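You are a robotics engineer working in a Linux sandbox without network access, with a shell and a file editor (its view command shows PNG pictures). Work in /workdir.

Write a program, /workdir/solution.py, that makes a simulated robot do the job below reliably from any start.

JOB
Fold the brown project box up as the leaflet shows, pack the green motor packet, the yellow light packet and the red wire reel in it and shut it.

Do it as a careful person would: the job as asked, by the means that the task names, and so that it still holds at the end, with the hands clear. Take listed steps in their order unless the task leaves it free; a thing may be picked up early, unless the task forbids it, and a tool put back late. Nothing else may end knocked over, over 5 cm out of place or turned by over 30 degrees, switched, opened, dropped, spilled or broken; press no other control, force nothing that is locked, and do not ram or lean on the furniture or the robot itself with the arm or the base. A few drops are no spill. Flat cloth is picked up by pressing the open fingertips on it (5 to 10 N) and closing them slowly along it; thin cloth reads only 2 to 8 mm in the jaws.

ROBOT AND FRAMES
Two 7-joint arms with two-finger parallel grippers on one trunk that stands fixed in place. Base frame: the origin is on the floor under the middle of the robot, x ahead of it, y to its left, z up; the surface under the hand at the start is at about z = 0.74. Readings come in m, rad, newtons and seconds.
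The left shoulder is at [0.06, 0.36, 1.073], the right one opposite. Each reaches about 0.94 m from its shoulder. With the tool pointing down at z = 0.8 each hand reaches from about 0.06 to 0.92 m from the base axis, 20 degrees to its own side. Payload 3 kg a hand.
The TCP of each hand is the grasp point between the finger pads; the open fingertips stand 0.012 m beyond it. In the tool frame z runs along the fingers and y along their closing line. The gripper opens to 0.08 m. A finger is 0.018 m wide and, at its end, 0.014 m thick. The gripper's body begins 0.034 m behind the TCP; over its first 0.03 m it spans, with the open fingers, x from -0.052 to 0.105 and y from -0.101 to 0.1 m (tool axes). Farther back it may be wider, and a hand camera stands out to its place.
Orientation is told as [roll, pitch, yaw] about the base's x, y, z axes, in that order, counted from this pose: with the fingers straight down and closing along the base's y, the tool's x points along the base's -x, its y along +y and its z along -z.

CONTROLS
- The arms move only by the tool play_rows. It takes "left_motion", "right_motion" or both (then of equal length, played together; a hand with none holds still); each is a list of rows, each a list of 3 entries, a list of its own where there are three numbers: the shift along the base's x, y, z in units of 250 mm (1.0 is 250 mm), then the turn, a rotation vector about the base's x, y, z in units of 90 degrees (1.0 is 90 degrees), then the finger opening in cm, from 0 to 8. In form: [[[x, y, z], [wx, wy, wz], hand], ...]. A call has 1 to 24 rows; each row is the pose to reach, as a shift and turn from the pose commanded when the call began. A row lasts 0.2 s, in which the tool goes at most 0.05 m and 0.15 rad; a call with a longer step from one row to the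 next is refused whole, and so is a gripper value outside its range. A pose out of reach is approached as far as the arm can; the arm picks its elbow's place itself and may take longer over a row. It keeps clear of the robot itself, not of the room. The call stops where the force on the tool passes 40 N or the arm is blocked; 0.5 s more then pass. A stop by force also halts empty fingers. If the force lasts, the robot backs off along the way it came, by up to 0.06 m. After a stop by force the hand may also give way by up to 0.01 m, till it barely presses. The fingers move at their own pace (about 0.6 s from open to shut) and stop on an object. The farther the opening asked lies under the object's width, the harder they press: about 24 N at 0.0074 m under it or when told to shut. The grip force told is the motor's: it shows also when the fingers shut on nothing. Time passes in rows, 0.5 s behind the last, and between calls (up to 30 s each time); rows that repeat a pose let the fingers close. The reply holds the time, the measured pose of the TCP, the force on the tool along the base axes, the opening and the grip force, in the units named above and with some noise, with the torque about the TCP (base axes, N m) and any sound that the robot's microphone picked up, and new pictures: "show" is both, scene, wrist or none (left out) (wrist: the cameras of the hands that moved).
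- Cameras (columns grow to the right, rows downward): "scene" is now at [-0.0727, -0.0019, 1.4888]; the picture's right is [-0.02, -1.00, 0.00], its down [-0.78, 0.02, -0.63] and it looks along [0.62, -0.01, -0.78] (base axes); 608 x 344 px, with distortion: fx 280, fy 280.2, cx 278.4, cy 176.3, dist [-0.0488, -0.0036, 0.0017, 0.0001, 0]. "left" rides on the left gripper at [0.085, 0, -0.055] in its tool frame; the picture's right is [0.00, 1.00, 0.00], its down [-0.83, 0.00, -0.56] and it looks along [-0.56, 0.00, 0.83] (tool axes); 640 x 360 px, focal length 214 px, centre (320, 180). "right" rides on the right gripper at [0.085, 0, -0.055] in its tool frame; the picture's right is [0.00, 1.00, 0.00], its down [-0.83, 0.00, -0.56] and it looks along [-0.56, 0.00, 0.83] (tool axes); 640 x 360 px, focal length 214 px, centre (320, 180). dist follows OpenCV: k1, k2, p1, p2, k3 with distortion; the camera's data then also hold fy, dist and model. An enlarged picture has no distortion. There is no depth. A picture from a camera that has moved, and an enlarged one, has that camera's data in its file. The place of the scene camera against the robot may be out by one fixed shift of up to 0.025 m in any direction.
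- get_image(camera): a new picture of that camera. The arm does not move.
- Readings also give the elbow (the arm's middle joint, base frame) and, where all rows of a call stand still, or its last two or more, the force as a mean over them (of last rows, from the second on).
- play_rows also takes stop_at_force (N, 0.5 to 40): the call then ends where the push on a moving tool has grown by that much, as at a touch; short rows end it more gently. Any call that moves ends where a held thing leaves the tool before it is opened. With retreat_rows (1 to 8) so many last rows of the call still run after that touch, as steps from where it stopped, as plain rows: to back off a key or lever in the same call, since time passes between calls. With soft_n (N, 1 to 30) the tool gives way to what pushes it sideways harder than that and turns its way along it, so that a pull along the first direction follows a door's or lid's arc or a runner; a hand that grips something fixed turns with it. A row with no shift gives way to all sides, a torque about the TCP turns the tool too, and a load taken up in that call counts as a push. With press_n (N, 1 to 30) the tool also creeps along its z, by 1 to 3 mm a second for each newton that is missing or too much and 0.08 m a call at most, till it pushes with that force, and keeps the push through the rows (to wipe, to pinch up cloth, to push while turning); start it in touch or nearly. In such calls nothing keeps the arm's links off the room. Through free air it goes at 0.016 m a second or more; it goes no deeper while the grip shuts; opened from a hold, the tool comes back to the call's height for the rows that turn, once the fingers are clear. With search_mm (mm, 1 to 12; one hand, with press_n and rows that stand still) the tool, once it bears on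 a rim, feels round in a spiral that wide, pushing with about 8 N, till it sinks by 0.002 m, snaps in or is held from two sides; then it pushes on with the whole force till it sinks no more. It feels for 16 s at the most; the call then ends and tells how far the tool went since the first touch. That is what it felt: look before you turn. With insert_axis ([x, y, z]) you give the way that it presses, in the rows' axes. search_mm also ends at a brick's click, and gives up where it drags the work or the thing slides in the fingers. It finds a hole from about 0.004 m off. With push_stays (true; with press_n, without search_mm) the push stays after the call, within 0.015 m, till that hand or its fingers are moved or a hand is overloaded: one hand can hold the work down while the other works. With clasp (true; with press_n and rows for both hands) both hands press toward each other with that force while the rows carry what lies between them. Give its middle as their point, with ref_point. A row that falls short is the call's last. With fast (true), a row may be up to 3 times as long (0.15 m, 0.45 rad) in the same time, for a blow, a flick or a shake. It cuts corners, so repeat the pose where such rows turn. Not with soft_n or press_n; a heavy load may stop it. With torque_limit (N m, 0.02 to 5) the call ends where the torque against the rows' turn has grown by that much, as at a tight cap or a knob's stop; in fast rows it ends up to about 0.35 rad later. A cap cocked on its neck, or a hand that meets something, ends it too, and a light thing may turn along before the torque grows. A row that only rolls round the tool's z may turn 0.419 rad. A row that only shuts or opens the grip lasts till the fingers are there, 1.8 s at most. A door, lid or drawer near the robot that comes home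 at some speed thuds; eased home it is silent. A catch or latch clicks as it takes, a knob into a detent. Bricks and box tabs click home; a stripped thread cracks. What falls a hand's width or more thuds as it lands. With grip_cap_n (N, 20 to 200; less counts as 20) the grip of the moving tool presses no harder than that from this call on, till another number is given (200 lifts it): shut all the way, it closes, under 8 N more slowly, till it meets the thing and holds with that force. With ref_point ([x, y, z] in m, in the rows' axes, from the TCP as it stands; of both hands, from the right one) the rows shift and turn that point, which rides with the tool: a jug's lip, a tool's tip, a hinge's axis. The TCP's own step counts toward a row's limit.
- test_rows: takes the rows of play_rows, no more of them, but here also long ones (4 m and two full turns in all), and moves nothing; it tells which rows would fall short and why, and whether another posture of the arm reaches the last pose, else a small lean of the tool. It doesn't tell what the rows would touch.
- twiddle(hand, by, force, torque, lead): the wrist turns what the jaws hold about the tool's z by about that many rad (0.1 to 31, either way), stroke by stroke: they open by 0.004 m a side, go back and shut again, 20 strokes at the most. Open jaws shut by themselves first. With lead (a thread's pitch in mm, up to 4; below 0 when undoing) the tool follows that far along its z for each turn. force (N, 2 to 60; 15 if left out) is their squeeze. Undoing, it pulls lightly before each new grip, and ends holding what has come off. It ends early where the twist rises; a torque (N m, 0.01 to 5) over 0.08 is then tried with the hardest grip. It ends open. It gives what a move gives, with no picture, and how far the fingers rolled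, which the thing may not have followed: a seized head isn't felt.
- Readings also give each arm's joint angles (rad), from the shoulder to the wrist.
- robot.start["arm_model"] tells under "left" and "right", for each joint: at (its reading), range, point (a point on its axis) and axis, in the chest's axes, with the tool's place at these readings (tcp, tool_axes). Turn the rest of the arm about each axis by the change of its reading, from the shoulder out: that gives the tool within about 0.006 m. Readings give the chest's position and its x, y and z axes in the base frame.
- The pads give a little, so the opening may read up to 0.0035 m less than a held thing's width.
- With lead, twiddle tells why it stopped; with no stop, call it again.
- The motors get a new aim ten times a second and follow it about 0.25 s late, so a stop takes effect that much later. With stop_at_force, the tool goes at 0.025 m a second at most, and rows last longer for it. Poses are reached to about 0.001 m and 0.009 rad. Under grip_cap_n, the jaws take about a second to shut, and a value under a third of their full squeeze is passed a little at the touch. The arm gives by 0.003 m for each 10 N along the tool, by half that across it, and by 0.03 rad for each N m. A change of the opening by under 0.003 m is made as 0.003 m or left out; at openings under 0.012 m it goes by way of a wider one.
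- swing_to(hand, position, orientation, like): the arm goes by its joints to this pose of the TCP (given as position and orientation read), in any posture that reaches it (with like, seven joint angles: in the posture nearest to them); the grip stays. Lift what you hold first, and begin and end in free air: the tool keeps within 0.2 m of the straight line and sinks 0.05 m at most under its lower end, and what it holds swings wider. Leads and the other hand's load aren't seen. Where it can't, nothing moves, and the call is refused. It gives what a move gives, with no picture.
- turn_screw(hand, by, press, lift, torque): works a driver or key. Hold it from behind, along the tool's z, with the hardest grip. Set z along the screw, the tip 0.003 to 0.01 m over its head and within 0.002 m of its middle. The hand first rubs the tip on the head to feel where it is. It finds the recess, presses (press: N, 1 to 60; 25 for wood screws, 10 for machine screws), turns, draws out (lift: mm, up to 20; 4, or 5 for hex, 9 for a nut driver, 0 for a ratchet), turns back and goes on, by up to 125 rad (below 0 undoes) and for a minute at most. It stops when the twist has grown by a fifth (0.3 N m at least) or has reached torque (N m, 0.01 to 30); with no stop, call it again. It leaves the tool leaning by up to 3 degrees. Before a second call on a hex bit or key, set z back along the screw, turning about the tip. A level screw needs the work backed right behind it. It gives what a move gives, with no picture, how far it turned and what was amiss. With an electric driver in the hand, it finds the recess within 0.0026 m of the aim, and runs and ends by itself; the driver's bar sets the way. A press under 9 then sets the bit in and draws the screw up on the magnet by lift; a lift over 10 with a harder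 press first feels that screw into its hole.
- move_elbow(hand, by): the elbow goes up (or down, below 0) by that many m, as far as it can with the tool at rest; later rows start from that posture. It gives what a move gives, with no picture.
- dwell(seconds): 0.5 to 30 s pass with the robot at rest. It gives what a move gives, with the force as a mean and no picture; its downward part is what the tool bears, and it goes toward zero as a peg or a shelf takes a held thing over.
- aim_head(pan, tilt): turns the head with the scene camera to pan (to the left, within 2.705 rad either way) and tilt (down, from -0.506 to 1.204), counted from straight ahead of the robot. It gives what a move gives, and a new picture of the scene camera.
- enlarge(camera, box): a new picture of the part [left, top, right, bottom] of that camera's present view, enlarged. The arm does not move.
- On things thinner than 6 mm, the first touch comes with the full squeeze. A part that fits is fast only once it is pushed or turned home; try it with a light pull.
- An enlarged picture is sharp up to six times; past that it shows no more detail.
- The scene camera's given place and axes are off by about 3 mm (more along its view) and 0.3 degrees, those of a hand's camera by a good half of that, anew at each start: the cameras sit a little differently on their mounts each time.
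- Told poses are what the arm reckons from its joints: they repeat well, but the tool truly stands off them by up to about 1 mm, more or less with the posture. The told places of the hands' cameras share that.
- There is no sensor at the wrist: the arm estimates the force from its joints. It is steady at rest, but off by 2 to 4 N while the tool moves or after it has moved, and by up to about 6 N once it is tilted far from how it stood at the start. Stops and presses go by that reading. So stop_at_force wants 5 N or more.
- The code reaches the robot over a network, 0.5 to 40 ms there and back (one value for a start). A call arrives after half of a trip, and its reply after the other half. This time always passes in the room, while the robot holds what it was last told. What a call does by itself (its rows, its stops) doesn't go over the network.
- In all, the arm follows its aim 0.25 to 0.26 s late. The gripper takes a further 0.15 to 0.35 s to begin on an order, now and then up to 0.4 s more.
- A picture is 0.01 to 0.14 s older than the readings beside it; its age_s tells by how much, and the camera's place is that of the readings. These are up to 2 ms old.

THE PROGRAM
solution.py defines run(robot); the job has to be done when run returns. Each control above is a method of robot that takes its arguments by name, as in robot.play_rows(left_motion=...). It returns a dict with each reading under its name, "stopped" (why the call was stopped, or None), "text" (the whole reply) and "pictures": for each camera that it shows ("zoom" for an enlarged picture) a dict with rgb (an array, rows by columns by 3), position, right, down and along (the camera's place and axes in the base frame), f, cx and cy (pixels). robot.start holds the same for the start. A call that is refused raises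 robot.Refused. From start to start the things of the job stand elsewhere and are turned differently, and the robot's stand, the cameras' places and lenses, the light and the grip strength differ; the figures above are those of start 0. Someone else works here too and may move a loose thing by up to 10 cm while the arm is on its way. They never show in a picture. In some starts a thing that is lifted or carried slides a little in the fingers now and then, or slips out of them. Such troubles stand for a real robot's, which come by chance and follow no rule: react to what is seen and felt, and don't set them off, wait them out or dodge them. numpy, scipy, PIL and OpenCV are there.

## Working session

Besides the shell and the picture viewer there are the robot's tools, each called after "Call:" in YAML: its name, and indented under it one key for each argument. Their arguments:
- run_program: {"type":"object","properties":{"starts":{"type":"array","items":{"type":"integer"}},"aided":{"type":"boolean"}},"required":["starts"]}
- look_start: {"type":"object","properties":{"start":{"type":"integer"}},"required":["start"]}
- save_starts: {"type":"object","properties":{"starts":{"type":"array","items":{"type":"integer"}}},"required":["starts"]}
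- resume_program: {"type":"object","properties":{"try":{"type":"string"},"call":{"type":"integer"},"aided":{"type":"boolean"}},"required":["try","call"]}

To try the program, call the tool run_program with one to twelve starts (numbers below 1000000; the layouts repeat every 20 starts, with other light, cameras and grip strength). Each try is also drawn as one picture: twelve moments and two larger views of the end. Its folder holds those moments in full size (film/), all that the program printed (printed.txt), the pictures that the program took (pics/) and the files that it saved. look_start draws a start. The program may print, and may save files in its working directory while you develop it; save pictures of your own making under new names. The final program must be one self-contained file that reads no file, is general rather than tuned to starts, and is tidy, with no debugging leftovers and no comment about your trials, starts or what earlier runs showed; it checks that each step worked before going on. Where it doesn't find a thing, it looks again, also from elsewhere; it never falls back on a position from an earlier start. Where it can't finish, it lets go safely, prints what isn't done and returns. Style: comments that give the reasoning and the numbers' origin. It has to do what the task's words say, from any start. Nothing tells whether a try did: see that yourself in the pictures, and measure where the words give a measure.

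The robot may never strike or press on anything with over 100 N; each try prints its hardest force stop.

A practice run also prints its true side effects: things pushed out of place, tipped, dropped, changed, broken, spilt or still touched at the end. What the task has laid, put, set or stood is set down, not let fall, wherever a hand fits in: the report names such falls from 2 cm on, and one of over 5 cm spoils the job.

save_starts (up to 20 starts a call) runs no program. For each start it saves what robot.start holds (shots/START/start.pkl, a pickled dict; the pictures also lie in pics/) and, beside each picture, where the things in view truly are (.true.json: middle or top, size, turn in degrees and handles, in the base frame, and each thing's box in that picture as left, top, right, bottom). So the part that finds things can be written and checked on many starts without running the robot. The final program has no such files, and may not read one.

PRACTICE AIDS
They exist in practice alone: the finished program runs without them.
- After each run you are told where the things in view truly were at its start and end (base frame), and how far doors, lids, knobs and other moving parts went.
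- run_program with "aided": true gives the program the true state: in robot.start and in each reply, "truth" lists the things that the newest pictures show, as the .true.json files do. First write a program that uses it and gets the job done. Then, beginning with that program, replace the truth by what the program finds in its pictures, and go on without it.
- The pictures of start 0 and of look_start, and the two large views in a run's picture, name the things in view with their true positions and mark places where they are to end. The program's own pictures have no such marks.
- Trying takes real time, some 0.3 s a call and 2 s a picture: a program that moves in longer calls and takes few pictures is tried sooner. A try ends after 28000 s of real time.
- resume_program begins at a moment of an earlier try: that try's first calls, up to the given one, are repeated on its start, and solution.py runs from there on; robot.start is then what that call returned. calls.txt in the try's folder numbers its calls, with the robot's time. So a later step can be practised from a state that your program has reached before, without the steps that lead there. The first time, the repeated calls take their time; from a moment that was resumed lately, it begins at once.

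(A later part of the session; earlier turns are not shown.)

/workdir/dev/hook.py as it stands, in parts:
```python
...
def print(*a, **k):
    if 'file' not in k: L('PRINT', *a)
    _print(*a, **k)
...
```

```bash
cd /workdir; cat dev/lg; W=190 dev/lg 087 11 88 135 | sed 's/ l\[.*//'
```

```text
#!/bin/bash
# lg RUN START FROM TO
f=$(ls -d /workdir/runs/$1*_start$2)/log.txt
sed -n "/$3/,/${4:-NEVER}/p" $f | grep -v 'stops so far' | sed 's/stopped in //; s/the force on the tool //; s/(the readings are.*now //; s/; the commanded pose[^l]*l[i ]* l /  l /; s/PRINT While trying to /! /' | cut -c1-${W:-190}
#1 t4     l 340,-76,230 o80 F0,0,0 r -402,223,230 o80 F0,0,0 
#8 t7     l 95,19,220 o80 F1,-2,-1 r -108,101,220 o80 F-1,0,2 
#9 t8     l 96,19,220 o80 F1,-2,-1 r -108,101,220 o80 F-1,0,2 
#12 t12     l 148,95,220 o80 F1,-2,-2 r -93,192,220 o80 F0,-1,1 
#13 t14     l 148,95,220 o80 F1,-2,-2 r -93,192,220 o80 F0,0,1 
#16 t18     l 340,-77,230 o80 F2,2,-1 r -401,224,230 o80 F-1,0,1 
#17 t18 calib [98. 98. 97. 90. 84. 97.] [-10.2 -13.5   6.6] [-1.3  0.1 -4. ] [-2.3  1.7  0.6] [ 0.2  0.3 -1.7]
#19 t20     l 340,-76,230 o80 F2,2,-1 r -401,224,230 o80 F0,1,1 
#20 t20 find green f828 376,312 y61 h20 e[-1.  -2.6] -0 z10 t0
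#21 t21     l 340,-76,230 o80 F2,2,-1 r -401,224,230 o80 F0,1,1 
#22 t21 find yellow f828 494,261 y3 h18 e[-2.5 -1.6] 0 z9 t0
#23 t23     l 340,-76,230 o80 F2,2,-1 r -401,224,230 o80 F0,1,1 
#24 t23 find red f828 389,-190 y20 h20 e[-0.2  0.5] 71 z10 t0
#24 t23 work 496,-84 edge 284.0 box 509,56 y112.2 e[-0.9 -1.2] 0.2
#24 t23 == clear the table round the blank
#25 t23 find green f1062 378,314 y61 h20 e[ 0.8 -1.4] 0 z10 t0
#26 t23 find yellow f1155 497,262 y3 h18 e[-0.3 -0.6] 0 z9 t0
#27 t23 find yellow f1155 497,262 y3 h18 e[-0.2 -0.6] 0 z9 t0
#28 t25     l 340,-76,230 o80 F2,2,-1 r -401,224,230 o80 F-1,1,1 
#29 t29     l 195,-67,62 o58 F1,-1,1 r -401,224,230 o80 F-1,0,0 
#62 t82     l 152,25,72 o0 F-2,2,-1 r -152,22,72 o0 F0,0,0 
#63 t85     l -20,333,100 o80 F-1,0,0 r -20,-247,101 o80 F0,-1,0 
#82 t130 look box 494,-87 y-1.3 e[ 1.5 -1.6] -0.3 sh0.64 mis657 fS=88/87 | fS87 fFE-10 fBE-10
#82 t130 == fold the near side
#83 t134     l 3,102,6 o80 F-5,1,21 r -151,36,16 o0 F0,0,1 fS87 fFE-10 fBE-10
#84 t137     l 1,102,6 o80 F-1,1,19 r -144,33,3 o0 F-10,-3,2 fS87 fFE-10 fBE-10
#85 t138     l 2,102,6 o80 F0,1,18 r -144,36,3 o0 F-11,-3,2 fS87 fFE-10 fBE-10
#85 t138 edge felt -1.3 l 2,102,6 o80 F0,1,18 r -144,36,3 o0 F-11,-3,2
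#86 t140     l 1,102,6 o79 F4,2,17 r -156,36,14 o0 F1,0,0 nS14 fS87 fFE-10 fBE-10
#87 t144     l 1,102,6 o79 F4,1,17 r -75,35,21 o0 F-10,-1,17 nS142 nFE-8 nBE-8 fS87 fFE-10 fBE-10
#88 t156     l 1,102,6 o79 F4,2,17 r -74,35,20 o0 F-5,0,11 nS149 nFE-29 nBE-30 fS87 fFE-10 fBE-10
#89 t157     l 1,101,6 o79 F3,1,17 r -137,34,62 o0 F1,-1,2 nS88 nFE-12 nBE-13 fS87 fFE-10 fBE-10
#90 t160     l 1,101,6 o79 F2,2,18 r -20,-248,100 o80 F-3,0,1 nS88 nFE-12 nBE-13 fS87 fFE-10 fBE-10
#91 t160 look box 502,-85 y0.3 e[ 0.8 -2. ] 0.3 sh0.71 mis576 nS=96/88 | nS88 nFE-12 nBE-13 fS87 fFE-10 fBE-10
#91 t160 == fold the near front ear
#92 t163     l 2,101,6 o79 F2,2,18 r -97,-22,30 o50 F-2,-1,3 nS88 nFE-12 nBE-13 fS87 fFE-10 fBE-10
#93 t165     l 2,101,6 o79 F2,2,18 r -97,-23,30 o50 F-1,0,0 nS88 nFE-12 nBE-13 fS87 fFE-10 fBE-10
#94 t167     l 1,101,6 o80 F1,2,17 r -94,-96,7 o50 F0,-1,1 nS88 nFE-12 nBE-13 fS87 fFE-10 fBE-10
#95 t170     l 1,101,6 o80 F1,3,18 r -31,-59,7 o20 F0,0,0 nS81 nFE102 nBE-13 fS87 fFE-10 fBE-10
#96 t172     l 1,101,6 o80 F1,2,18 r -79,-27,24 o18 F-2,0,1 nS96 nFE158 nBE-13 fS87 fFE-10 fBE-10
#97 t179     l 1,101,6 o80 F1,2,18 r -79,-27,24 o18 F-3,0,1 nS96 nFE158 nBE-13 fS87 fFE-10 fBE-10
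#98 t180     l 2,102,6 o80 F1,2,18 r -71,-70,60 o46 F-1,0,0 nS89 nFE93 nBE-13 fS87 fFE-10 fBE-10
#99 t183     l 2,102,6 o80 F1,1,17 r -23,-247,100 o80 F0,0,-1 nS89 nFE93 nBE-13 fS87 fFE-10 fBE-10
#100 t183 look box 503,-86 y0.8 e[ 1.7 -1.9] -0.2 sh0.69 mis608 nFE=94/93 | nS89 nFE93 nBE-13 fS87 fFE-10 fBE-10
#100 t183 == fold the far front ear
#101 t186     l 2,102,6 o80 F1,1,18 r 99,-95,7 o50 F0,0,2 nS89 nFE93 nBE-13 fS87 fFE-10 fBE-10
#102 t188     l 2,102,6 o80 F1,1,18 r 34,-59,8 o20 F0,-1,1 nS89 nFE93 nBE-13 fS79 fFE104 fBE-10
#103 t191     l 3,102,6 o80 F1,1,18 r 83,-27,24 o20 F1,-1,0 nS89 nFE93 nBE-13 fS87 fFE156 fBE-10
#104 t198     l 3,102,6 o80 F1,1,18 r 82,-27,24 o20 F1,-1,0 nS89 nFE93 nBE-13 fS87 fFE156 fBE-10
#105 t200     l 2,102,6 o80 F1,1,18 r 74,-72,60 o46 F-1,0,2 nS89 nFE93 nBE-13 fS87 fFE91 fBE-10
#106 t202     l 2,102,6 o80 F1,1,18 r -23,-247,100 o80 F-2,0,1 nS89 nFE93 nBE-13 fS87 fFE91 fBE-10
#107 t202 look box 502,-86 y0.7 e[ 1.9 -1.7] -0.3 sh0.69 mis560 fFE=104/91 | nS89 nFE93 nBE-13 fS87 fFE91 fBE-10
#107 t202 == raise the front wall
#108 t204     l -1,101,18 o80 F-2,1,-2 r -17,-248,100 o80 F-2,0,1 nS89 nFE93 nBE-13 fS87 fFE91 fBE-10
#109 t206     l 3,19,19 o80 F-1,1,-1 r -17,-248,100 o80 F-3,0,1 nS89 nFE93 nBE-13 fS87 fFE91 fBE-10
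#110 t206 look box 500,-84 y0.7 e[ 1.  -1.2] 0.7 sh0.70 mis717  | 
#111 t209     l 1,20,5 o80 F-5,5,19 r -17,-248,100 o80 F-2,0,1 nS89 nFE93 nBE-13 fS87 fFE91 fBE-10
#112 t209 look box 500,-84 y0.7 e[ 1.2 -1.2] 0.7 sh0.70 mis703  | 
#113 t213     l 2,20,5 o80 F-4,5,19 r 3,-168,15 o0 F-1,1,2 nS89 nFE93 nBE-13 fS87 fFE91 fBE-10
#114 t216     l 2,20,5 o80 F-4,6,20 r 1,-160,1 o0 F-1,-12,2 nS89 nFE93 nBE-13 fS87 fFE91 fBE-10
#115 t216     l 2,20,5 o80 F-4,6,20 r 1,-161,1 o0 F-1,-10,0 nS89 nFE93 nBE-13 fS87 fFE91 fBE-10
#115 t216 edge felt 2.2 l 2,20,5 o80 F-4,6,20 r 1,-161,1 o0 F-1,-10,0
#116 t219     l 2,20,5 o80 F-3,6,19 r 3,-140,51 o0 F0,0,1 FW2 nS89 nFE93 nBE-13 fS87 fFE91 fBE-10
#117 t223     l 1,20,5 o80 F-3,5,19 r 2,-139,51 o0 F0,0,2 FW2 nS89 nFE93 nBE-13 fS87 fFE91 fBE-10
#118 t224     l 1,20,5 o80 F-3,3,20 r 3,-168,8 o0 F-1,1,0 FW2 nS89 nFE93 nBE-13 fS87 fFE91 fBE-10
#119 t228     l 2,20,5 o80 F-4,8,20 r 1,-71,56 o0 F4,-4,3 FW14 WT89 IW18 nS89 nFE93 nBE-13 fS87 fFE91 fBE-10
#120 t234     l 2,20,5 o80 F-4,6,19 r 1,-72,56 o0 F3,-4,2 FW14 WT91 IW17 nS89 nFE93 nBE-13 fS87 fFE91 fBE-10
#121 t236     l 1,20,5 o80 F-3,6,19 r 3,-153,50 o0 F1,0,2 FW4 WT52 IW8 nS89 nFE93 nBE-13 fS87 fFE91 fBE-10
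#122 t240     l 2,20,5 o80 F-3,4,19 r -19,-248,100 o80 F-2,1,1 FW4 WT52 IW8 nS89 nFE93 nBE-13 fS87 fFE91 fBE-10
#123 t240 look box 501,-83 y0.6 e[ 1.4 -1.4] 0.6 sh0.55 mis2447 FW=0/4 | FW4 WT52 IW8 nS89 nFE93 nBE-13 fS87 fFE91 fBE-10
#123 t240 ! raise the front wall: the box is not where it was.
#124 t242     l 2,20,5 o80 F-2,4,19 r -20,-249,110 o80 F-1,1,1 FW4 WT52 IW8 nS89 nFE93 nBE-13 fS87 fFE91 fBE-10
#125 t245     l 2,19,110 o80 F-2,3,-2 r -20,-249,110 o80 F-1,1,0 FW4 WT52 IW8 nS89 nFE93 nBE-13 fS87 fFE91 fBE-10
#126 t249     l -50,482,230 o80 F0,0,0 r -50,-317,230 o80 F0,0,1 FW4 WT52 IW8 nS89 nFE93 nBE-13 fS87 fFE91 fBE-10
#132 t249 look box 501,-83 y0.6 e[ 1.4 -0.7] 0.6 sh0.76 mis1697 FW=5/4 | FW4 WT52 IW8 nS89 nFE93 nBE-13 fS87 fFE91 fBE-10
#133 t255     l 1,20,19 o80 F-2,0,0 r -51,-318,230 o80 F1,0,0 FW4 WT52 IW8 nS89 nFE93 nBE-13 fS87 fFE91 fBE-10
#134 t255 look box 501,-83 y0.6 e[ 1.4 -0.7] 0.6 sh0.54 mis2552  | 
#134 t255 ! raise the front wall: the box is not where it was.
#135 t257     l 2,20,110 o80 F-2,1,-2 r -50,-318,229 o80 F1,-3,2 FW4 WT52 IW8 nS89 nFE93 nBE-13 fS87 fFE91 fBE-10
```

```bash
cd /workdir; grep -n "PRINT\|STOP.*limit\|==" runs/087_start1029/log.txt | sed 's/ l\[.*//' | cut -c1-150 | head -14
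```

```text
1:#0 t0 == find the blank and the things
17:#25 t22 == clear the table round the blank
50:#56 t61 == turn the blank
66:#77 t99 == fold the far side
80:#89 t132 == fold the near side
90:#97 t160 == fold the near front ear
92:#99 t165 STOP stopped in row 11 (left hand): the force on the tool passed its limit at 40 N (the readings are from after the l 0,99,7 o80 F0,1,3 r 
94:#99 t165 PRINT While trying to fold the near front ear: stopped in row 11 (left hand): the force on the tool passed its limit at 40 N (the readings
112:#121 t204 == fold the far front ear
120:#128 t222 == raise the front wall
138:#144 t260 PRINT Not yet able to raise the front wall.
151:#155 t292 == lock the front wall
168:#170 t322 == fold the near back ear
180:#181 t348 == fold the far back ear
```

```bash
cd /workdir; cat > dev/s1.py <<'E'
import glob,re,sys
for f in sorted(sum([glob.glob('/workdir/runs/%s*/log.txt'%a) for a in sys.argv[1:]],[])):
    L=open(f).read().split('\n'); step=''; out=[]
    for i,l in enumerate(L):
        if '==' in l: step=l
        m=re.search(r'edge felt (\S+) l (\S+) o\d+ F(\S+) r (\S+) o\d+ F(\S+)',l)
        if m:
            k='fS' if 'far side' in step else 'nS' if 'near side' in step else 'FW' if 'front wall' in step else 'BW'
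            n=[x for x in L[i+1:i+6] if re.match(r'#\d+ t\d+     l',x)]
            if not n: continue
            a=lambda x,k=k: (re.search(r' %s(-?\d+)'%k,x) or [0,'0'])[1]
            p,F=(m[2],m[3]) if k=='BW' else (m[4],m[5])
            out.append('%s %4s %-10s F%-9s %s'%(k,m[1],p,F,a(n[0]) if k[1]=='S' else a(n[0])+'>'+a(n[min(2,len(n)-1)])))
    if out: print(f.split('/')[-2][:3]+'_'+f.split('/')[-2][9:].ljust(4),' | '.join(o.ljust(36) for o in out))
E
python3 dev/s1.py 07[67] 08
```

```text
076_0    fS  0.0 144,34,4   F10,0,3    16     | nS  0.0 -145,37,3  F-7,-2,2   14     | FW  1.5 0,-160,1   F-1,-10,0  24>7   | BW  0.0 1,249,1    F-2,10,-2  0>0   
076_1    fS  0.0 144,35,5   F11,-2,-1  17     | nS -1.8 -145,35,3  F-10,-4,2  15     | FW  0.0 -1,-159,1  F0,-12,0   24>7   | BW  0.0 0,250,1    F0,11,1    0>0   
076_15   fS  0.0 145,36,4   F10,1,0    17     | nS  0.0 -145,36,3  F-8,-1,3   14     | FW  2.0 1,-160,1   F2,-10,4   24>7   | BW  0.0 1,250,1    F3,11,2    0>0   
076_2    fS  0.0 144,37,5   F10,0,0    16     | nS  0.0 -145,35,3  F-9,-3,3   14     | FW  2.0 2,-160,1   F-1,-11,1  24>8   | BW  0.0 -1,250,1   F-1,13,0   0>0   
076_5    fS  0.0 145,36,5   F12,-1,1   17     | nS -1.3 -144,37,4  F-7,-1,3   14     | FW  1.9 0,-160,0   F3,-10,0   24>8   | BW  0.0 1,250,1    F0,13,1    0>0   
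076_7    fS  0.0 145,36,5   F12,2,2    17     | nS -1.5 -145,37,3  F-10,-4,3  13     | FW  0.0 0,-159,1   F1,-12,2   23>6   | BW  0.0 0,251,1    F-1,11,1   0>0   
077_0    fS  0.0 144,34,5   F8,0,2     17     | nS -1.9 -144,36,3  F-10,-3,3  14     | FW  1.3 1,-160,1   F3,-9,0    24>7   | BW -1.9 -1,250,0   F-1,12,0   0>0   
077_1    fS  0.0 144,34,5   F10,0,-2   16     | nS -1.7 -144,35,3  F-10,-4,3  15     | FW  0.0 0,-159,1   F0,-11,1   24>7  
077_3    fS -1.3 144,36,5   F9,-2,1    16     | nS  0.0 -144,36,3  F-10,-2,4  14     | FW  0.0 3,-160,1   F-1,-12,1  24>7   | BW  0.0 3,250,1    F-1,11,-1  0>0   
077_4    fS  0.0 144,37,5   F9,0,2     17     | nS -1.2 -145,35,3  F-11,-5,3  14     | FW  0.0 0,-160,1   F2,-13,0   23>7   | BW  0.0 2,250,2    F1,9,-1    0>0   
077_5    fS  0.0 145,36,5   F14,1,0    17     | nS  0.0 -144,38,3  F-5,0,2    14     | FW  1.9 1,-160,1   F2,-8,0    23>7   | BW  0.0 1,250,1    F0,13,3    0>0   
077_6    fS  0.0 144,32,5   F10,1,1    5      | nS -1.6 -143,37,3  F-9,-3,4   15     | FW  1.8 0,-161,1   F1,-10,2   24>7  
080_1    fS  0.0 144,35,4   F12,1,0    17     | nS -1.5 -145,34,3  F-9,-4,2   14     | FW  0.0 1,-160,1   F-1,-10,3  24>7   | BW -1.2 -2,248,1   F1,12,1    10>0  
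080_10   fS  0.0 144,38,5   F10,-1,1   16     | nS -2.1 -144,36,3  F-11,-2,5  15     | FW  2.7 2,-160,1   F2,-12,2   24>7   | BW  0.0 0,251,1    F-2,12,0   0>0   
080_19   fS  0.0 145,35,4   F11,0,2    16     | nS  0.0 -145,34,3  F-9,1,4    14     | FW  1.6 -1,-160,1  F3,-12,2   23>7  
080_4    fS  0.0 145,35,4   F7,0,1     16     | nS  0.0 -145,35,3  F-11,-4,3  15     | FW  1.5 0,-160,1   F-1,-9,0   25>8   | BW  0.0 1,250,1    F-1,8,0    0>0   
080_5    fS  0.0 145,36,4   F13,0,-1   17     | nS -1.5 -145,38,3  F-8,-2,2   14     | FW  1.8 -1,-160,2  F0,-11,-1  24>7   | BW  0.0 2,251,1    F-1,10,3   0>0   
080_6    fS  0.0 144,34,5   F10,0,0    17     | nS -4.0 -144,36,3  F-10,-2,4  15     | FW  2.3 -1,-161,1  F0,-11,2   24>8   | BW  0.0 -1,250,1   F0,11,0    0>0   
084_11   fS  0.0 144,36,5   F8,-1,2    7      | nS -1.3 -144,36,3  F-9,-2,4   14     | FW  1.5 2,-161,1   F-1,-9,1   4>4    | BW  0.0 1,250,1    F0,13,0    0>0   
084_12   fS  0.0 144,33,5   F9,-1,2    17     | nS  0.0 -144,36,3  F-10,-3,5  14     | FW  1.4 2,-159,1   F-1,-12,1  24>8   | BW  0.0 -1,250,1   F-2,11,0   0>0   
084_13   fS  0.0 144,36,5   F10,0,-1   17     | nS -2.5 -145,36,3  F-9,-3,3   14     | FW  1.9 1,-160,2   F2,-10,1   25>8   | BW  0.0 -2,250,1   F-2,9,1    0>0   
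084_14   fS  0.0 145,33,5   F13,1,-1   17     | nS -1.7 -144,34,3  F-6,-4,1   16     | FW  1.5 0,-160,1   F5,-10,0   25>8   | BW  0.0 2,250,1    F0,10,-1   0>0   
084_8    fS  0.0 144,35,4   F9,-2,1    17     | nS  0.0 -145,33,3  F-8,-3,2   14     | FW  0.0 -1,-160,1  F-1,-10,1  24>7   | BW  0.0 -1,249,1   F-3,11,2   0>0   
084_9    fS  0.0 144,37,4   F11,-1,0   17     | nS -1.8 -145,36,3  F-10,-3,1  14     | FW  1.8 3,-161,1   F3,-8,2    25>8   | BW  0.0 -1,250,1   F1,8,1     0>0   
087_1002 fS  0.0 144,35,5   F13,2,0    16     | nS  0.0 -145,36,3  F-8,-2,0   13     | FW  1.6 -1,-160,1  F1,-13,0   24>8   | BW  0.0 1,250,0    F1,14,-1   0>0   
087_1003 fS  0.0 145,34,5   F10,0,-2   5      | nS -2.5 -145,36,3  F-11,-3,0  15     | FW  1.3 1,-160,1   F1,-11,-5  24>7   | BW  0.0 2,251,1    F-3,11,1   0>0   
087_1029 fS  0.0 144,35,5   F10,-2,-3  17     | nS  0.0 -145,36,3  F-9,-5,2   14     | FW  2.9 1,-160,2   F3,-6,-1   0>0    | FW  2.7 1,-159,2   F1,-5,0    28>10  | BW  0.0 2,250,1    F0,14,0    0>0   
087_11   fS  0.0 145,36,5   F9,-2,2    4      | nS -1.3 -144,36,3  F-11,-3,2  14     | FW  2.2 1,-161,1   F-1,-10,0  2>2   
087_12   fS -1.2 144,36,5   F10,-3,1   6      | nS -1.3 -144,36,3  F-10,-2,5  15     | FW  0.0 1,-159,1   F0,-13,1   23>7   | BW  0.0 0,250,1    F-3,11,2   0>0   
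087_16   fS  0.0 145,33,5   F10,-1,0   17     | nS -1.6 -144,36,3  F-9,-4,2   14     | FW  1.6 1,-160,1   F2,-12,0   25>8   | BW  0.0 2,250,1    F0,10,-1   0>0   
087_17   fS  0.0 144,35,4   F10,0,1    17     | nS -2.6 -144,35,3  F-12,-3,4  15     | FW  0.0 -1,-161,1  F1,-11,1   24>7   | BW  0.0 2,250,1    F-2,12,1   0>0   
087_18   fS  0.0 145,34,5   F10,-1,0   17     | nS -1.7 -144,35,3  F-9,-4,4   14     | FW  1.8 0,-161,1   F0,-9,0    24>8   | BW  0.0 -3,250,1   F-1,12,2   0>0   
```

```bash
cd /workdir; W=170 dev/lg 087 1029 "== fold the near side" "== lock" | sed 's/ l\[.*//'
```

```text
#89 t132 == fold the near side
#90 t135     l 0,104,6 o80 F-5,2,20 r -152,35,17 o0 F-1,0,-1 fS88 fFE-11 fBE-11
#91 t138     l 0,104,6 o80 F0,3,19 r -145,36,3 o0 F-9,-5,2 fS88 fFE-11 fBE-11
#91 t138 edge felt 0.0 l 0,104,6 o80 F0,3,19 r -145,36,3 o0 F-9,-5,2
#92 t140     l 1,104,6 o80 F4,3,18 r -156,39,14 o0 F1,-1,-2 nS14 fS88 fFE-11 fBE-11
#93 t144     l 1,104,6 o79 F4,3,18 r -75,38,21 o0 F-11,-2,14 nS142 nFE-8 nBE-8 fS88 fFE-11 fBE-11
#94 t156     l 1,104,6 o79 F4,3,18 r -74,37,19 o0 F-6,-1,7 nS150 nFE-33 nBE-33 fS88 fFE-11 fBE-11
#95 t157     l 1,104,6 o79 F4,3,18 r -138,38,62 o0 F0,0,-3 nS89 nFE-14 nBE-14 fS88 fFE-11 fBE-11
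#96 t160     l 1,103,6 o79 F3,3,18 r -24,-246,100 o80 F1,0,0 nS89 nFE-14 nBE-14 fS88 fFE-11 fBE-11
#97 t160 look box 530,-51 y0.7 e[ 0.9 -0.2] -0.3 sh0.75 mis552 nS=89/89 | nS89 nFE-14 nBE-14 fS88 fFE-11 fBE-11
#97 t160 == fold the near front ear
#98 t162     l 1,103,6 o79 F3,3,19 r -98,-92,7 o50 F1,1,-1 nS89 nFE-14 nBE-14 fS88 fFE-11 fBE-11
#99 t165 STOP row 11 (left hand): passed its limit at 40 N (the readings are from after the l 0,99,7 o80 F0,1,3 r -28,-61,8 o20 F1,1,0
#99 t165     l 0,99,7 o80 F0,1,3 r -28,-61,8 o20 F1,1,0 nS94 nFE94 nBE-14 fS88 fFE-11 fBE-11
#99 t165 ! fold the near front ear: row 11 (left hand): passed its limit at 40 N the measured one.
#100 t168     l 0,99,7 o80 F-1,2,2 r -29,-63,110 o32 F1,1,-2 nS94 nFE94 nBE-14 fS88 fFE-11 fBE-11
#101 t170     l 0,100,109 o80 F1,2,-3 r -29,-63,110 o32 F-1,1,-2 nS94 nFE94 nBE-14 fS88 fFE-11 fBE-11
#102 t174     l -85,438,230 o80 F0,1,0 r -72,-362,230 o80 F2,0,-2 nS94 nFE94 nBE-14 fS88 fFE-11 fBE-11
#108 t174 look box 528,-40 y-1.2 e[1.4 0.3] -0.2 sh0.94 mis29 nS=94/94 nFE=95/94 | nS94 nFE94 nBE-14 fS88 fFE-11 fBE-11
#109 t178     l 1,104,19 o80 F1,2,1 r -72,-362,230 o80 F0,1,-1 nS94 nFE94 nBE-14 fS88 fFE-11 fBE-11
#110 t178 look box 529,-40 y-1.2 e[1.5 0. ] -0.2 sh0.77 mis460  | 
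#111 t181     l 1,104,6 o80 F-5,6,25 r -72,-361,230 o80 F0,1,-2 nS94 nFE94 nBE-14 fS88 fFE-11 fBE-11
#112 t181 look box 529,-40 y-1.2 e[ 1.6 -0.1] -0.2 sh0.76 mis560  | 
#113 t184     l 2,104,6 o80 F-5,5,25 r -98,-20,31 o50 F3,2,-2 nS94 nFE94 nBE-14 fS88 fFE-11 fBE-11
#114 t187     l 2,104,6 o80 F-4,6,24 r -98,-20,30 o50 F1,1,-2 nS86 nFE55 nBE-14 fS88 fFE-11 fBE-11
#115 t188     l 2,104,6 o80 F-5,5,25 r -97,-93,7 o50 F-1,1,-3 nS86 nFE55 nBE-14 fS88 fFE-11 fBE-11
#116 t191     l 2,104,6 o80 F-4,6,23 r -33,-57,7 o20 F2,2,-1 nS80 nFE105 nBE-14 fS88 fFE-11 fBE-11
#117 t194     l 2,104,6 o80 F-5,6,25 r -80,-25,25 o20 F1,1,-1 nS92 nFE156 nBE-14 fS88 fFE-11 fBE-11
#118 t200     l 1,104,6 o80 F-4,5,24 r -81,-25,25 o20 F1,1,-2 nS92 nFE156 nBE-14 fS88 fFE-11 fBE-11
#119 t201     l 1,104,6 o80 F-3,3,23 r -73,-69,60 o46 F2,0,-3 nS89 nFE92 nBE-14 fS88 fFE-11 fBE-11
#120 t204     l 1,104,6 o80 F-3,3,23 r -16,-246,100 o80 F1,2,0 nS89 nFE92 nBE-14 fS88 fFE-11 fBE-11
#121 t204 look box 530,-41 y-0.9 e[1.2 0.1] 0.1 sh0.74 mis500 nFE=91/92 | nS89 nFE92 nBE-14 fS88 fFE-11 fBE-11
#121 t204 == fold the far front ear
#122 t206     l 1,104,6 o80 F-3,3,23 r 98,-93,8 o50 F0,1,-1 nS89 nFE92 nBE-14 fS88 fFE-11 fBE-11
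#123 t209     l 1,104,6 o80 F-3,4,23 r 34,-57,8 o19 F0,3,2 nS89 nFE92 nBE-14 fS88 fFE107 fBE-11
#124 t212     l 1,104,6 o80 F-2,3,23 r 81,-25,25 o18 F2,0,0 nS89 nFE92 nBE-14 fS91 fFE158 fBE-11
#125 t218     l 1,104,6 o80 F-2,3,23 r 81,-25,25 o20 F2,1,0 nS89 nFE92 nBE-14 fS89 fFE155 fBE-11
#126 t220     l 1,104,6 o80 F-2,2,23 r 72,-70,61 o46 F1,1,0 nS89 nFE92 nBE-14 fS88 fFE90 fBE-11
#127 t222     l 1,104,6 o80 F-2,3,23 r -14,-246,100 o80 F0,2,0 nS89 nFE91 nBE-14 fS88 fFE90 fBE-11
#128 t222 look box 530,-41 y-1.0 e[ 1. -0.] 0.0 sh0.74 mis511 fFE=100/90 | nS89 nFE91 nBE-14 fS88 fFE90 fBE-11
#128 t222 == raise the front wall
#129 t224     l 0,105,17 o80 F1,2,-2 r -13,-247,100 o80 F2,2,-1 nS89 nFE91 nBE-14 fS88 fFE90 fBE-11
#130 t226     l 1,20,19 o80 F0,1,0 r -13,-247,100 o80 F2,1,0 nS89 nFE91 nBE-14 fS88 fFE90 fBE-11
#131 t226 look box 530,-40 y-1.0 e[ 1.6 -0.4] -0.0 sh0.74 mis818  | 
#132 t229     l 2,23,5 o80 F-5,5,22 r -14,-246,100 o80 F2,1,0 nS89 nFE91 nBE-14 fS88 fFE90 fBE-11
#133 t229 look box 530,-41 y-1.0 e[1.7 0.4] -0.0 sh0.71 mis763  | 
#134 t234     l 1,22,5 o80 F-4,5,22 r 1,-167,14 o0 F2,2,-1 nS89 nFE91 nBE-14 fS88 fFE90 fBE-11
#135 t236     l 1,22,5 o80 F-4,6,22 r 1,-160,2 o0 F3,-11,-1 nS89 nFE91 nBE-14 fS88 fFE90 fBE-11
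#136 t237     l 1,22,6 o80 F-4,6,22 r 1,-160,2 o0 F3,-6,-1 nS89 nFE91 nBE-14 fS88 fFE90 fBE-11
#136 t237 edge felt 2.9 l 1,22,6 o80 F-4,6,22 r 1,-160,2 o0 F3,-6,-1
#137 t240     l 1,22,6 o80 F-3,5,22 r 0,-139,51 o0 F1,3,-2 nS89 nFE91 nBE-14 fS88 fFE90 fBE-11
#138 t244     l 1,22,6 o80 F-3,5,21 r 1,-139,51 o0 F1,2,-2 nS89 nFE91 nBE-14 fS88 fFE90 fBE-11
#139 t246     l 1,22,6 o80 F-2,4,21 r 1,-168,8 o0 F2,1,0 nS89 nFE91 nBE-14 fS88 fFE90 fBE-11
#140 t249     l 2,22,6 o80 F-2,6,21 r 1,-68,57 o0 F-1,2,-2 nS89 nFE91 nBE-14 fS88 fFE90 fBE-11
#141 t255     l 2,22,6 o80 F-2,5,21 r 1,-69,57 o0 F0,1,-2 nS89 nFE91 nBE-14 fS88 fFE90 fBE-11
#142 t257     l 2,22,6 o80 F-2,5,21 r 1,-150,52 o0 F1,1,-1 nS89 nFE91 nBE-14 fS88 fFE90 fBE-11
#143 t260     l 2,22,6 o80 F-1,4,21 r -13,-247,101 o80 F0,1,-2 nS89 nFE91 nBE-14 fS88 fFE90 fBE-11
#144 t260 look box 531,-40 y-1.1 e[ 1.5 -0.2] -0.1 sh0.71 mis813 FW=0/1 | nS89 nFE91 nBE-14 fS88 fFE90 fBE-11
#144 t260 PRINT Not yet able to raise the front wall.
#145 t265     l 1,22,5 o80 F-2,4,21 r 0,-167,15 o0 F2,0,-1 nS89 nFE91 nBE-14 fS88 fFE90 fBE-11
#146 t268     l 1,22,5 o80 F-1,5,21 r 1,-159,1 o0 F0,-10,1 nS89 nFE91 nBE-14 fS88 fFE90 fBE-11
#147 t269     l 1,22,5 o80 F-1,5,21 r 1,-159,2 o0 F1,-5,0 nS89 nFE91 nBE-14 fS88 fFE90 fBE-11
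#147 t269 edge felt 2.7 l 1,22,5 o80 F-1,5,21 r 1,-159,2 o0 F1,-5,0
#148 t271     l 1,22,5 o80 F-1,5,21 r 0,-140,51 o0 F1,-3,0 FW28 WT11 IW9 nS89 nFE91 nBE-14 fS88 fFE90 fBE-11
#149 t275     l 1,22,5 o80 F-1,5,21 r 0,-140,52 o0 F1,-3,0 FW28 WT11 IW9 nS89 nFE91 nBE-14 fS88 fFE90 fBE-11
#150 t277     l 1,22,5 o80 F-1,6,21 r 1,-167,9 o0 F2,1,-1 FW10 nS89 nFE91 nBE-14 fS88 fFE90 fBE-11
#151 t280     l 1,22,5 o80 F-1,5,19 r 0,-70,57 o0 F1,0,0 FW86 WT5 IW4 nS89 nFE91 nBE-14 fS88 fFE90 fBE-11
#152 t286     l 1,22,5 o80 F-1,5,20 r 0,-69,57 o0 F1,1,0 FW87 WT5 IW4 nS89 nFE91 nBE-14 fS88 fFE90 fBE-11
#153 t288     l 1,22,5 o80 F0,5,19 r 0,-150,52 o0 F1,0,-1 FW48 nS89 nFE91 nBE-14 fS88 fFE90 fBE-11
#154 t292     l 1,22,5 o80 F-1,5,20 r -15,-247,101 o80 F-1,2,-1 FW48 nS89 nFE91 nBE-14 fS88 fFE90 fBE-11
#155 t292 look box 531,-40 y-0.9 e[0.9 0.5] 0.1 sh0.70 mis806 FW=44/48 | FW48 nS89 nFE91 nBE-14 fS88 fFE90 fBE-11
#155 t292 == lock the front wall
```

```bash
cd /workdir; W=190 dev/lg 087 16 "== shut" | sed 's/ l\[.*//' | head -50; cat runs/087_start11/calls.txt | sed -n 128,142p | cut -c1-150
```

```text
#351 t654 == shut the box
#352 t657     l -21,335,101 o80 F0,2,0 r -20,-246,100 o80 F0,0,-2 BW46 Li15 Fp54 nBE90 nW92 fBE90 fW86
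#353 t659     l -21,334,101 o80 F-1,1,-1 r 1,-49,65 o80 F1,-1,0 BW46 Li15 Fp54 nBE90 nW92 fBE90 fW86
#354 t659 look box 486,-90 y0.5 e[-0.2  0.2] 0.5 sh0.84 mis231  | 
#355 t662     l -21,334,101 o80 F-1,1,-1 r 0,-49,52 o79 F-3,-1,26 BW46 Li15 Fp54 nBE90 nW92 fBE90 fW86
#356 t662 look box 486,-89 y0.4 e[-0.2  0.7] 0.4 sh0.85 mis197  | 
#357 t666     l -20,253,75 o62 F1,-2,1 r 0,-49,52 o79 F-2,-1,26 BW45 Li15 Fp54 nBE90 nW92 fBE90 fW86
#358 t671 MOVED red wire reel [0.486, -0.059, 0.753] [0.485, -0.079, 0.753]
#358 t671 STOP row 22 (right hand): passed its limit at 40 N (the readings are from after th l -19,57,68 o62 F1,1,0 r -2,-33,51 o80 F2,0,0
#358 t671     l -19,57,68 o62 F1,1,0 r -2,-33,51 o80 F2,0,0 BW90 Li36 Fp59 nBE92 nW92 fBE92 fW86
#358 t671 ! shut the box: row 22 (right hand): passed its limit at 40 N the measured one.
#359 t673 MOVED brown project box [0.487, -0.108, 0.741] [0.496, -0.164, 0.741]
#359 t673 MOVED green motor packet [0.525, -0.119, 0.753] [0.534, -0.169, 0.753]
#359 t673 MOVED yellow light packet [0.45, -0.121, 0.752] [0.461, -0.18, 0.752]
#359 t673     l -10,115,110 o74 F1,-2,0 r -4,23,51 o80 F0,-1,-1 BW68 Li23 Fp55 nBE90 nW92 fBE90 fW86
#360 t676     l -10,114,109 o74 F2,-1,0 r -4,22,110 o80 F1,0,-1 BW68 Li23 Fp54 nBE90 nW92 fBE90 fW85
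#361 t680     l 63,562,230 o80 F0,1,-1 r -90,-223,230 o80 F2,-1,-2 BW68 Li23 Fp54 nBE90 nW92 fBE90 fW85
#367 t680 look box 378,544 y89.6 e[ 19.5 718.1] 78.6 sh0.00 mis2731 Li=12/23 BW=49/68 | BW68 Li23 Fp54 nBE90 nW92 fBE90 fW85
#367 t680 ! shut the box: the box is not where it was.
#368 t684     l 63,561,240 o80 F0,2,0 r -90,-223,230 o80 F2,0,-1 BW68 Li23 Fp54 nBE90 nW92 fBE90 fW85
#369 t686     l 63,561,240 o80 F0,2,0 r -91,-224,241 o80 F1,0,0 BW68 Li23 Fp54 nBE90 nW92 fBE90 fW85
#370 t687     l 62,562,230 o80 F-1,1,1 r -90,-223,230 o80 F2,0,-1 BW68 Li23 Fp54 nBE90 nW92 fBE90 fW85
#376 t687 look box 379,522 y87.9 e[ 16.7 696.7] 76.9 sh0.04 mis2048 Li=12/23 BW=49/68 | BW68 Li23 Fp54 nBE90 nW92 fBE90 fW85
#376 t687 ! shut the box: the box is not where it was.
#377 t691     l 62,561,240 o80 F-1,1,-2 r -90,-223,230 o80 F1,0,-1 BW68 Li23 Fp54 nBE90 nW92 fBE90 fW85
#378 t693     l 62,561,240 o80 F0,1,-2 r -90,-224,240 o80 F0,0,-1 BW68 Li23 Fp54 nBE90 nW92 fBE90 fW85
#379 t694     l 63,562,230 o80 F-1,2,0 r -90,-223,230 o80 F-1,0,-1 BW68 Li23 Fp54 nBE90 nW92 fBE90 fW85
#385 t694 look box 374,524 y83.6 e[ 11.8 699.2] 72.6 sh0.07 mis1423 Li=12/23 BW=49/68 | BW68 Li23 Fp54 nBE90 nW92 fBE90 fW85
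#385 t694 ! shut the box: the box is not where it was.
#386 t698     l 62,561,240 o80 F0,3,-1 r -90,-223,230 o80 F0,0,-1 BW68 Li23 Fp54 nBE90 nW92 fBE90 fW85
#387 t700     l 62,561,240 o80 F0,3,-2 r -90,-224,240 o80 F0,-1,-3 BW68 Li23 Fp54 nBE90 nW92 fBE90 fW85
#388 t702     l 63,562,230 o80 F0,1,0 r -89,-222,231 o80 F1,-1,-1 BW68 Li23 Fp54 nBE90 nW92 fBE90 fW85
#394 t702 look box 386,523 y86.0 e[ 23.2 696.1] 75.0 sh0.04 mis3028 Li=12/23 BW=49/68 | BW68 Li23 Fp54 nBE90 nW92 fBE90 fW85
#394 t702 ! shut the box: the box is not where it was.
#394 t702 PRINT Not done: shut the box.
#395 t705     l 63,561,240 o80 F1,0,-1 r -89,-223,231 o80 F1,-1,-1 BW68 Li23 Fp54 nBE90 nW92 fBE90 fW85
#396 t707     l 63,561,240 o80 F1,1,-1 r -89,-224,240 o80 F0,0,-2 BW68 Li23 Fp54 nBE90 nW92 fBE90 fW85
#397 t709     l 62,562,230 o80 F-1,1,-1 r -90,-223,230 o80 F1,-1,-2 BW68 Li23 Fp54 nBE90 nW92 fBE90 fW85
#398 t709 FINAL box 386,523 y86.0 e[ 23.2 696.1] 75.0 BW68 Li23 Fp54 nBE90 nW92 fBE90 fW85 [('36,-12,13', 0), ('-37,-9,12', 0), ('0,32,13', 0)]
128 248.8 s get_image
129 248.8 s get_image
130 248.9 s get_image
131 249.7 s enlarge
132 249.8 s enlarge
133 254.6 s play_rows
134 254.6 s enlarge
135 257.3 s play_rows
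136 259.4 s play_rows
137 263.2 s play_rows
138 263.2 s get_image
139 263.2 s get_image
140 263.3 s get_image
141 263.4 s get_image
142 263.7 s enlarge
```

```bash
cd /workdir; for f in runs/08[047]_*/log.txt runs/077_*/log.txt; do echo -n "$(echo $f | cut -d/ -f2 | sed s/_start/_/): "; grep -o "look box [0-9,-]* y[0-9.-]* .*[nf]W=[0-9/]*" $f | sed 's/look box \([0-9,-]*\) \(y[0-9.-]*\).*\(Li=[0-9/]*\) \(BW=[0-9/]*\) /\1 \2 \3 \4 /' | tr '\n' '|'; echo; done; W=170 dev/lg 087 12 "== fold the far wing" "== fold the flap" | sed 's/ l\[.*//' | head -42
```

```text
080_1: 483,48 y21.3 Li=18/16 BW=47/47 nW=96/95|483,48 y21.2 Li=16/16 BW=48/47 fW=98/95|
080_10: 457,-122 y1.8 Li=18/16 BW=48/48 nW=96/94|445,-148 y-6.9 Li=14/16 BW=50/48 fW=96/157|
080_19: 
080_4: 561,27 y1.0 Li=16/16 BW=49/48 nW=93/93|560,27 y0.9 Li=15/16 BW=49/48 fW=97/94|
080_5: 467,-126 y-0.8 Li=16/18 BW=48/45 nW=92/95|467,-125 y-1.1 Li=18/18 BW=46/45 fW=100/95|
080_6: 489,-92 y2.4 Li=17/16 BW=48/48 nW=96/92|488,-93 y2.3 Li=16/16 BW=48/48 fW=96/95|
084_11: 498,-83 y-0.2 Li=16/16 BW=48/47 nW=92/93|498,-83 y-0.3 Li=16/17 BW=48/48 fW=97/94|
084_12: 470,-103 y0.4 Li=18/16 BW=46/47 nW=95/93|469,-103 y0.0 Li=18/16 BW=48/48 fW=92/93|
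084_13: 528,-48 y1.0 Li=15/16 BW=49/48 nW=92/94|528,-48 y0.6 Li=15/16 BW=49/48 fW=96/93|
084_14: 528,-49 y1.2 Li=17/16 BW=48/48 nW=92/91|527,-47 y0.8 Li=18/16 BW=48/48 fW=96/93|
084_8: 521,-51 y0.8 Li=19/16 BW=46/47 nW=96/94|520,-50 y1.0 Li=18/17 BW=46/48 fW=94/94|
084_9: 527,-51 y0.1 Li=14/16 BW=50/48 nW=91/94|526,-51 y-0.4 Li=15/16 BW=50/48 fW=91/86|
087_1002: 488,-92 y1.4 Li=16/16 BW=48/48 nW=86/87|488,-92 y1.3 Li=16/16 BW=48/47 nW=88/89|488,-92 y1.3 Li=16/16 BW=49/48 fW=95/92|
087_1003: 523,-54 y-3.4 Li=15/17 BW=50/48 nW=94/94|522,-54 y-3.6 Li=14/17 BW=50/48 fW=98/94|
087_1029: 525,-37 y2.1 Li=16/16 BW=48/47 nW=92/92|524,-36 y2.1 Li=15/16 BW=49/48 fW=96/92|
087_11: 
087_12: 470,-100 y1.7 Li=16/16 BW=48/47 nW=90/93|465,-102 y2.2 Li=20/16 BW=44/48 fW=42/44|465,-101 y3.1 Li=16/15 BW=45/44 fW=10/13|464,-100 y4.5 Li=14/16 BW=43/41 fW=10/14|464,-100 y4.5 Li=14/16 BW=43/48 fW=94/57|447,-92 y20.3 Li=24/16 BW=42/48 fW=52/57|448,-92 y20.4 Li=24/16 BW=42/48 fW=90/95|
087_16: 487,-90 y0.8 Li=16/16 BW=48/47 nW=93/92|487,-90 y0.5 Li=16/16 BW=48/47 fW=90/86|
087_17: 526,-48 y0.8 Li=20/16 BW=46/48 nW=97/95|525,-47 y0.6 Li=18/16 BW=48/48 fW=89/88|
087_18: 524,-55 y0.5 Li=15/16 BW=49/47 nW=92/93|524,-56 y0.5 Li=15/17 BW=50/48 fW=96/92|
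077_0: 538,-43 y1.4 Li=18/16 BW=47/48 nW=93/94|537,-43 y0.9 Li=17/16 BW=48/47 fW=96/93|
077_1: 
077_3: 507,-63 y0.6 Li=17/16 BW=48/48 nW=94/94|507,-63 y-0.5 Li=16/16 BW=48/48 fW=95/92|
077_4: 593,-42 y2.5 Li=18/16 BW=46/47 nW=96/95|593,-42 y2.8 Li=14/15 BW=46/45 fW=58/57|593,-52 y-0.8 Li=16/16 BW=48/48 fW=57/57|593,-52 y-0.9 Li=16/16 BW=48/47 fW=58/57|594,-52 y-0.8 Li=16/16 BW=48/47 fW=58/57|
077_5: 465,-41 y0.2 Li=16/16 BW=49/48 nW=|465,-41 y0.3 Li=16/16 BW=49/48 nW=|465,-41 y0.2 Li=16/16 BW=49/48 nW=|465,-42 y-0.1 Li=16/16 BW=48/47 nW=|471,-60 y8.1 Li=15/16 BW=50/48 nW=88/94|472,-61 y7.9 Li=15/16 BW=50/48 fW=100/95|
077_6: 
#289 t545 == fold the far wing
#290 t548     l 142,199,125 o50 F-1,2,-1 r -2,-48,51 o80 F-2,0,5 WT86 BW47 Li16 nBE91 nW93 fBE91
#291 t553     l 106,113,89 o3 F-1,3,0 r -2,-48,51 o80 F-2,1,4 WT86 BW47 Li16 nBE91 nW93 fBE91
#292 t557     l 81,95,98 o3 F0,2,2 r 2,-51,51 o80 F-2,-1,2 WT86 BW47 Li17 nBE91 nW93 fBE90 fW100
#293 t562     l 82,95,98 o3 F-1,1,1 r 3,-50,51 o80 F-2,-1,2 WT86 BW47 Li17 nBE91 nW93 fBE90 fW100
#294 t563     l 96,98,97 o3 F-1,1,0 r -1,-49,51 o80 F-2,-1,2 WT86 BW47 Li16 nBE91 nW93 fBE90 fW59
#295 t565     l 105,104,141 o26 F-1,2,-2 r -1,-49,51 o80 F-2,0,2 WT86 BW47 Li16 nBE91 nW93 fBE90 fW56
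#296 t569     l 97,72,117 o61 F-1,2,-1 r 0,-49,51 o80 F-2,0,4 WT86 BW47 Li19 nBE91 nW93 fBE90 fW56
#297 t574     l 81,70,115 o12 F-1,2,-1 r 3,-49,51 o80 F0,-2,4 WT86 BW47 Li20 nBE91 nW93 fBE90 fW35
#298 t585     l 81,70,115 o12 F-1,2,-1 r 3,-49,51 o80 F0,-1,4 WT86 BW47 Li20 nBE91 nW93 fBE90 fW35
#299 t590     l 147,200,125 o50 F-1,0,0 r 4,-48,51 o80 F0,0,3 WT86 BW48 Li20 nBE91 nW93 fBE90 fW44
#300 t592     l -4,335,100 o80 F-2,1,-1 r 4,-48,51 o80 F-2,-1,5 WT86 BW48 Li16 nBE91 nW93 fBE90 fW44
#301 t592 look box 465,-102 y2.2 e[ 1.3 -0.8] 0.2 sh0.81 mis62 Li=20/16 BW=44/48 fW=42/44 | WT86 BW48 Li16 nBE91 nW93 fBE90 fW44
#301 t592 PRINT Not yet able to fold the far wing.
#302 t596     l 140,200,125 o50 F-1,2,0 r 3,-48,51 o80 F-1,0,6 WT86 BW48 Li16 nBE91 nW93 fBE90 fW44
#303 t599     l 98,69,115 o61 F0,2,-1 r 3,-47,51 o80 F-1,-1,5 WT86 BW48 Li20 nBE91 nW93 fBE90 fW44
#304 t604     l 71,73,113 o13 F-1,2,0 r 4,-48,51 o80 F-1,-1,4 WT86 BW48 Li20 nBE91 nW93 fBE90 fW48
#305 t615     l 71,73,113 o13 F-1,2,0 r 4,-48,51 o80 F-1,-1,5 WT86 BW48 Li20 nBE91 nW93 fBE90 fW48
#306 t620     l 144,196,125 o50 F-1,1,0 r 3,-48,51 o80 F-1,1,4 WT86 BW44 Li20 nBE91 nW93 fBE90 fW13
#307 t622     l -2,333,100 o80 F-1,0,0 r 3,-49,51 o80 F-2,-1,4 WT86 BW44 Li15 nBE91 nW93 fBE90 fW13
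#308 t622 look box 465,-101 y3.1 e[ 0.5 -0.6] 0.1 sh0.82 mis72 Li=16/15 BW=45/44 fW=10/13 | WT86 BW44 Li15 nBE91 nW93 fBE90 fW13
#308 t622 PRINT Not yet able to fold the far wing.
#309 t626     l 140,200,125 o50 F-2,0,0 r 3,-49,51 o80 F-2,0,5 WT86 BW44 Li15 nBE91 nW93 fBE90 fW13
#310 t631     l 106,115,88 o3 F-1,3,0 r 3,-49,51 o80 F-2,0,5 WT86 BW44 Li16 nBE91 nW93 fBE90 fW9
#311 t634     l 80,100,97 o3 F-1,0,-1 r 3,-48,51 o80 F-2,0,4 WT86 BW44 Li16 nBE91 nW93 fBE90 fW101
#312 t639     l 80,100,97 o3 F-2,1,0 r 3,-48,51 o80 F-2,0,5 WT86 BW44 Li16 nBE91 nW93 fBE90 fW101
#313 t641     l 96,102,96 o3 F-2,1,0 r 3,-49,51 o80 F-2,0,5 WT86 BW44 Li16 nBE91 nW93 fBE90 fW60
#314 t644     l 104,110,139 o26 F0,1,0 r 3,-49,51 o80 F-2,0,4 WT86 BW44 Li16 nBE91 nW93 fBE90 fW57
#315 t647     l 98,75,116 o61 F0,2,0 r 2,-49,51 o80 F-2,0,4 WT86 BW44 Li19 nBE91 nW93 fBE90 fW57
#316 t652     l 72,78,114 o13 F0,2,-1 r 3,-48,51 o80 F-2,-1,5 WT86 BW44 Li19 nBE91 nW93 fBE90 fW45
#317 t664     l 72,78,114 o13 F0,2,-1 r 3,-48,51 o80 F-2,-1,5 WT86 BW44 Li19 nBE91 nW93 fBE90 fW45
#318 t668     l 149,195,125 o50 F-1,1,0 r 2,-49,51 o80 F-1,-1,3 WT86 BW41 Li19 nBE90 nW93 fBE90 fW14
#319 t670     l 8,334,100 o80 F0,1,0 r 2,-49,51 o80 F-2,-1,5 WT86 BW41 Li16 nBE90 nW93 fBE90 fW14
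#320 t670 look box 464,-100 y4.5 e[ 0.6 -0.5] -0.5 sh0.80 mis70 Li=14/16 BW=43/41 fW=10/14 | WT86 BW41 Li16 nBE90 nW93 fBE90 fW14
#320 t670 PRINT Not yet able to fold the far wing.
#321 t674     l 141,198,125 o50 F-2,2,0 r 1,-49,51 o80 F-2,0,5 WT86 BW41 Li16 nBE90 nW93 fBE90 fW14
#322 t678     l 107,118,85 o3 F0,3,-1 r 2,-49,51 o80 F-2,0,5 WT86 BW41 Li15 nBE90 nW93 fBE90 fW10
#323 t682     l 80,105,94 o3 F0,3,-1 r 3,-49,51 o80 F-3,0,5 WT86 BW41 Li14 nBE90 nW93 fBE90 fW102
#324 t686     l 80,105,94 o3 F0,3,-1 r 3,-49,51 o80 F-3,0,5 WT86 BW41 Li14 nBE90 nW93 fBE90 fW102
#325 t688     l 95,108,93 o3 F-2,2,-1 r 3,-49,51 o80 F-3,0,5 WT86 BW41 Li15 nBE90 nW93 fBE90 fW60
#326 t690     l 103,118,135 o26 F-1,2,0 r 3,-49,51 o80 F-3,0,4 WT86 BW41 Li15 nBE90 nW93 fBE90 fW57
#327 t693     l 98,83,115 o61 F0,2,-2 r 3,-48,51 o80 F-2,1,5 WT86 BW41 Li19 nBE90 nW93 fBE90 fW57
```

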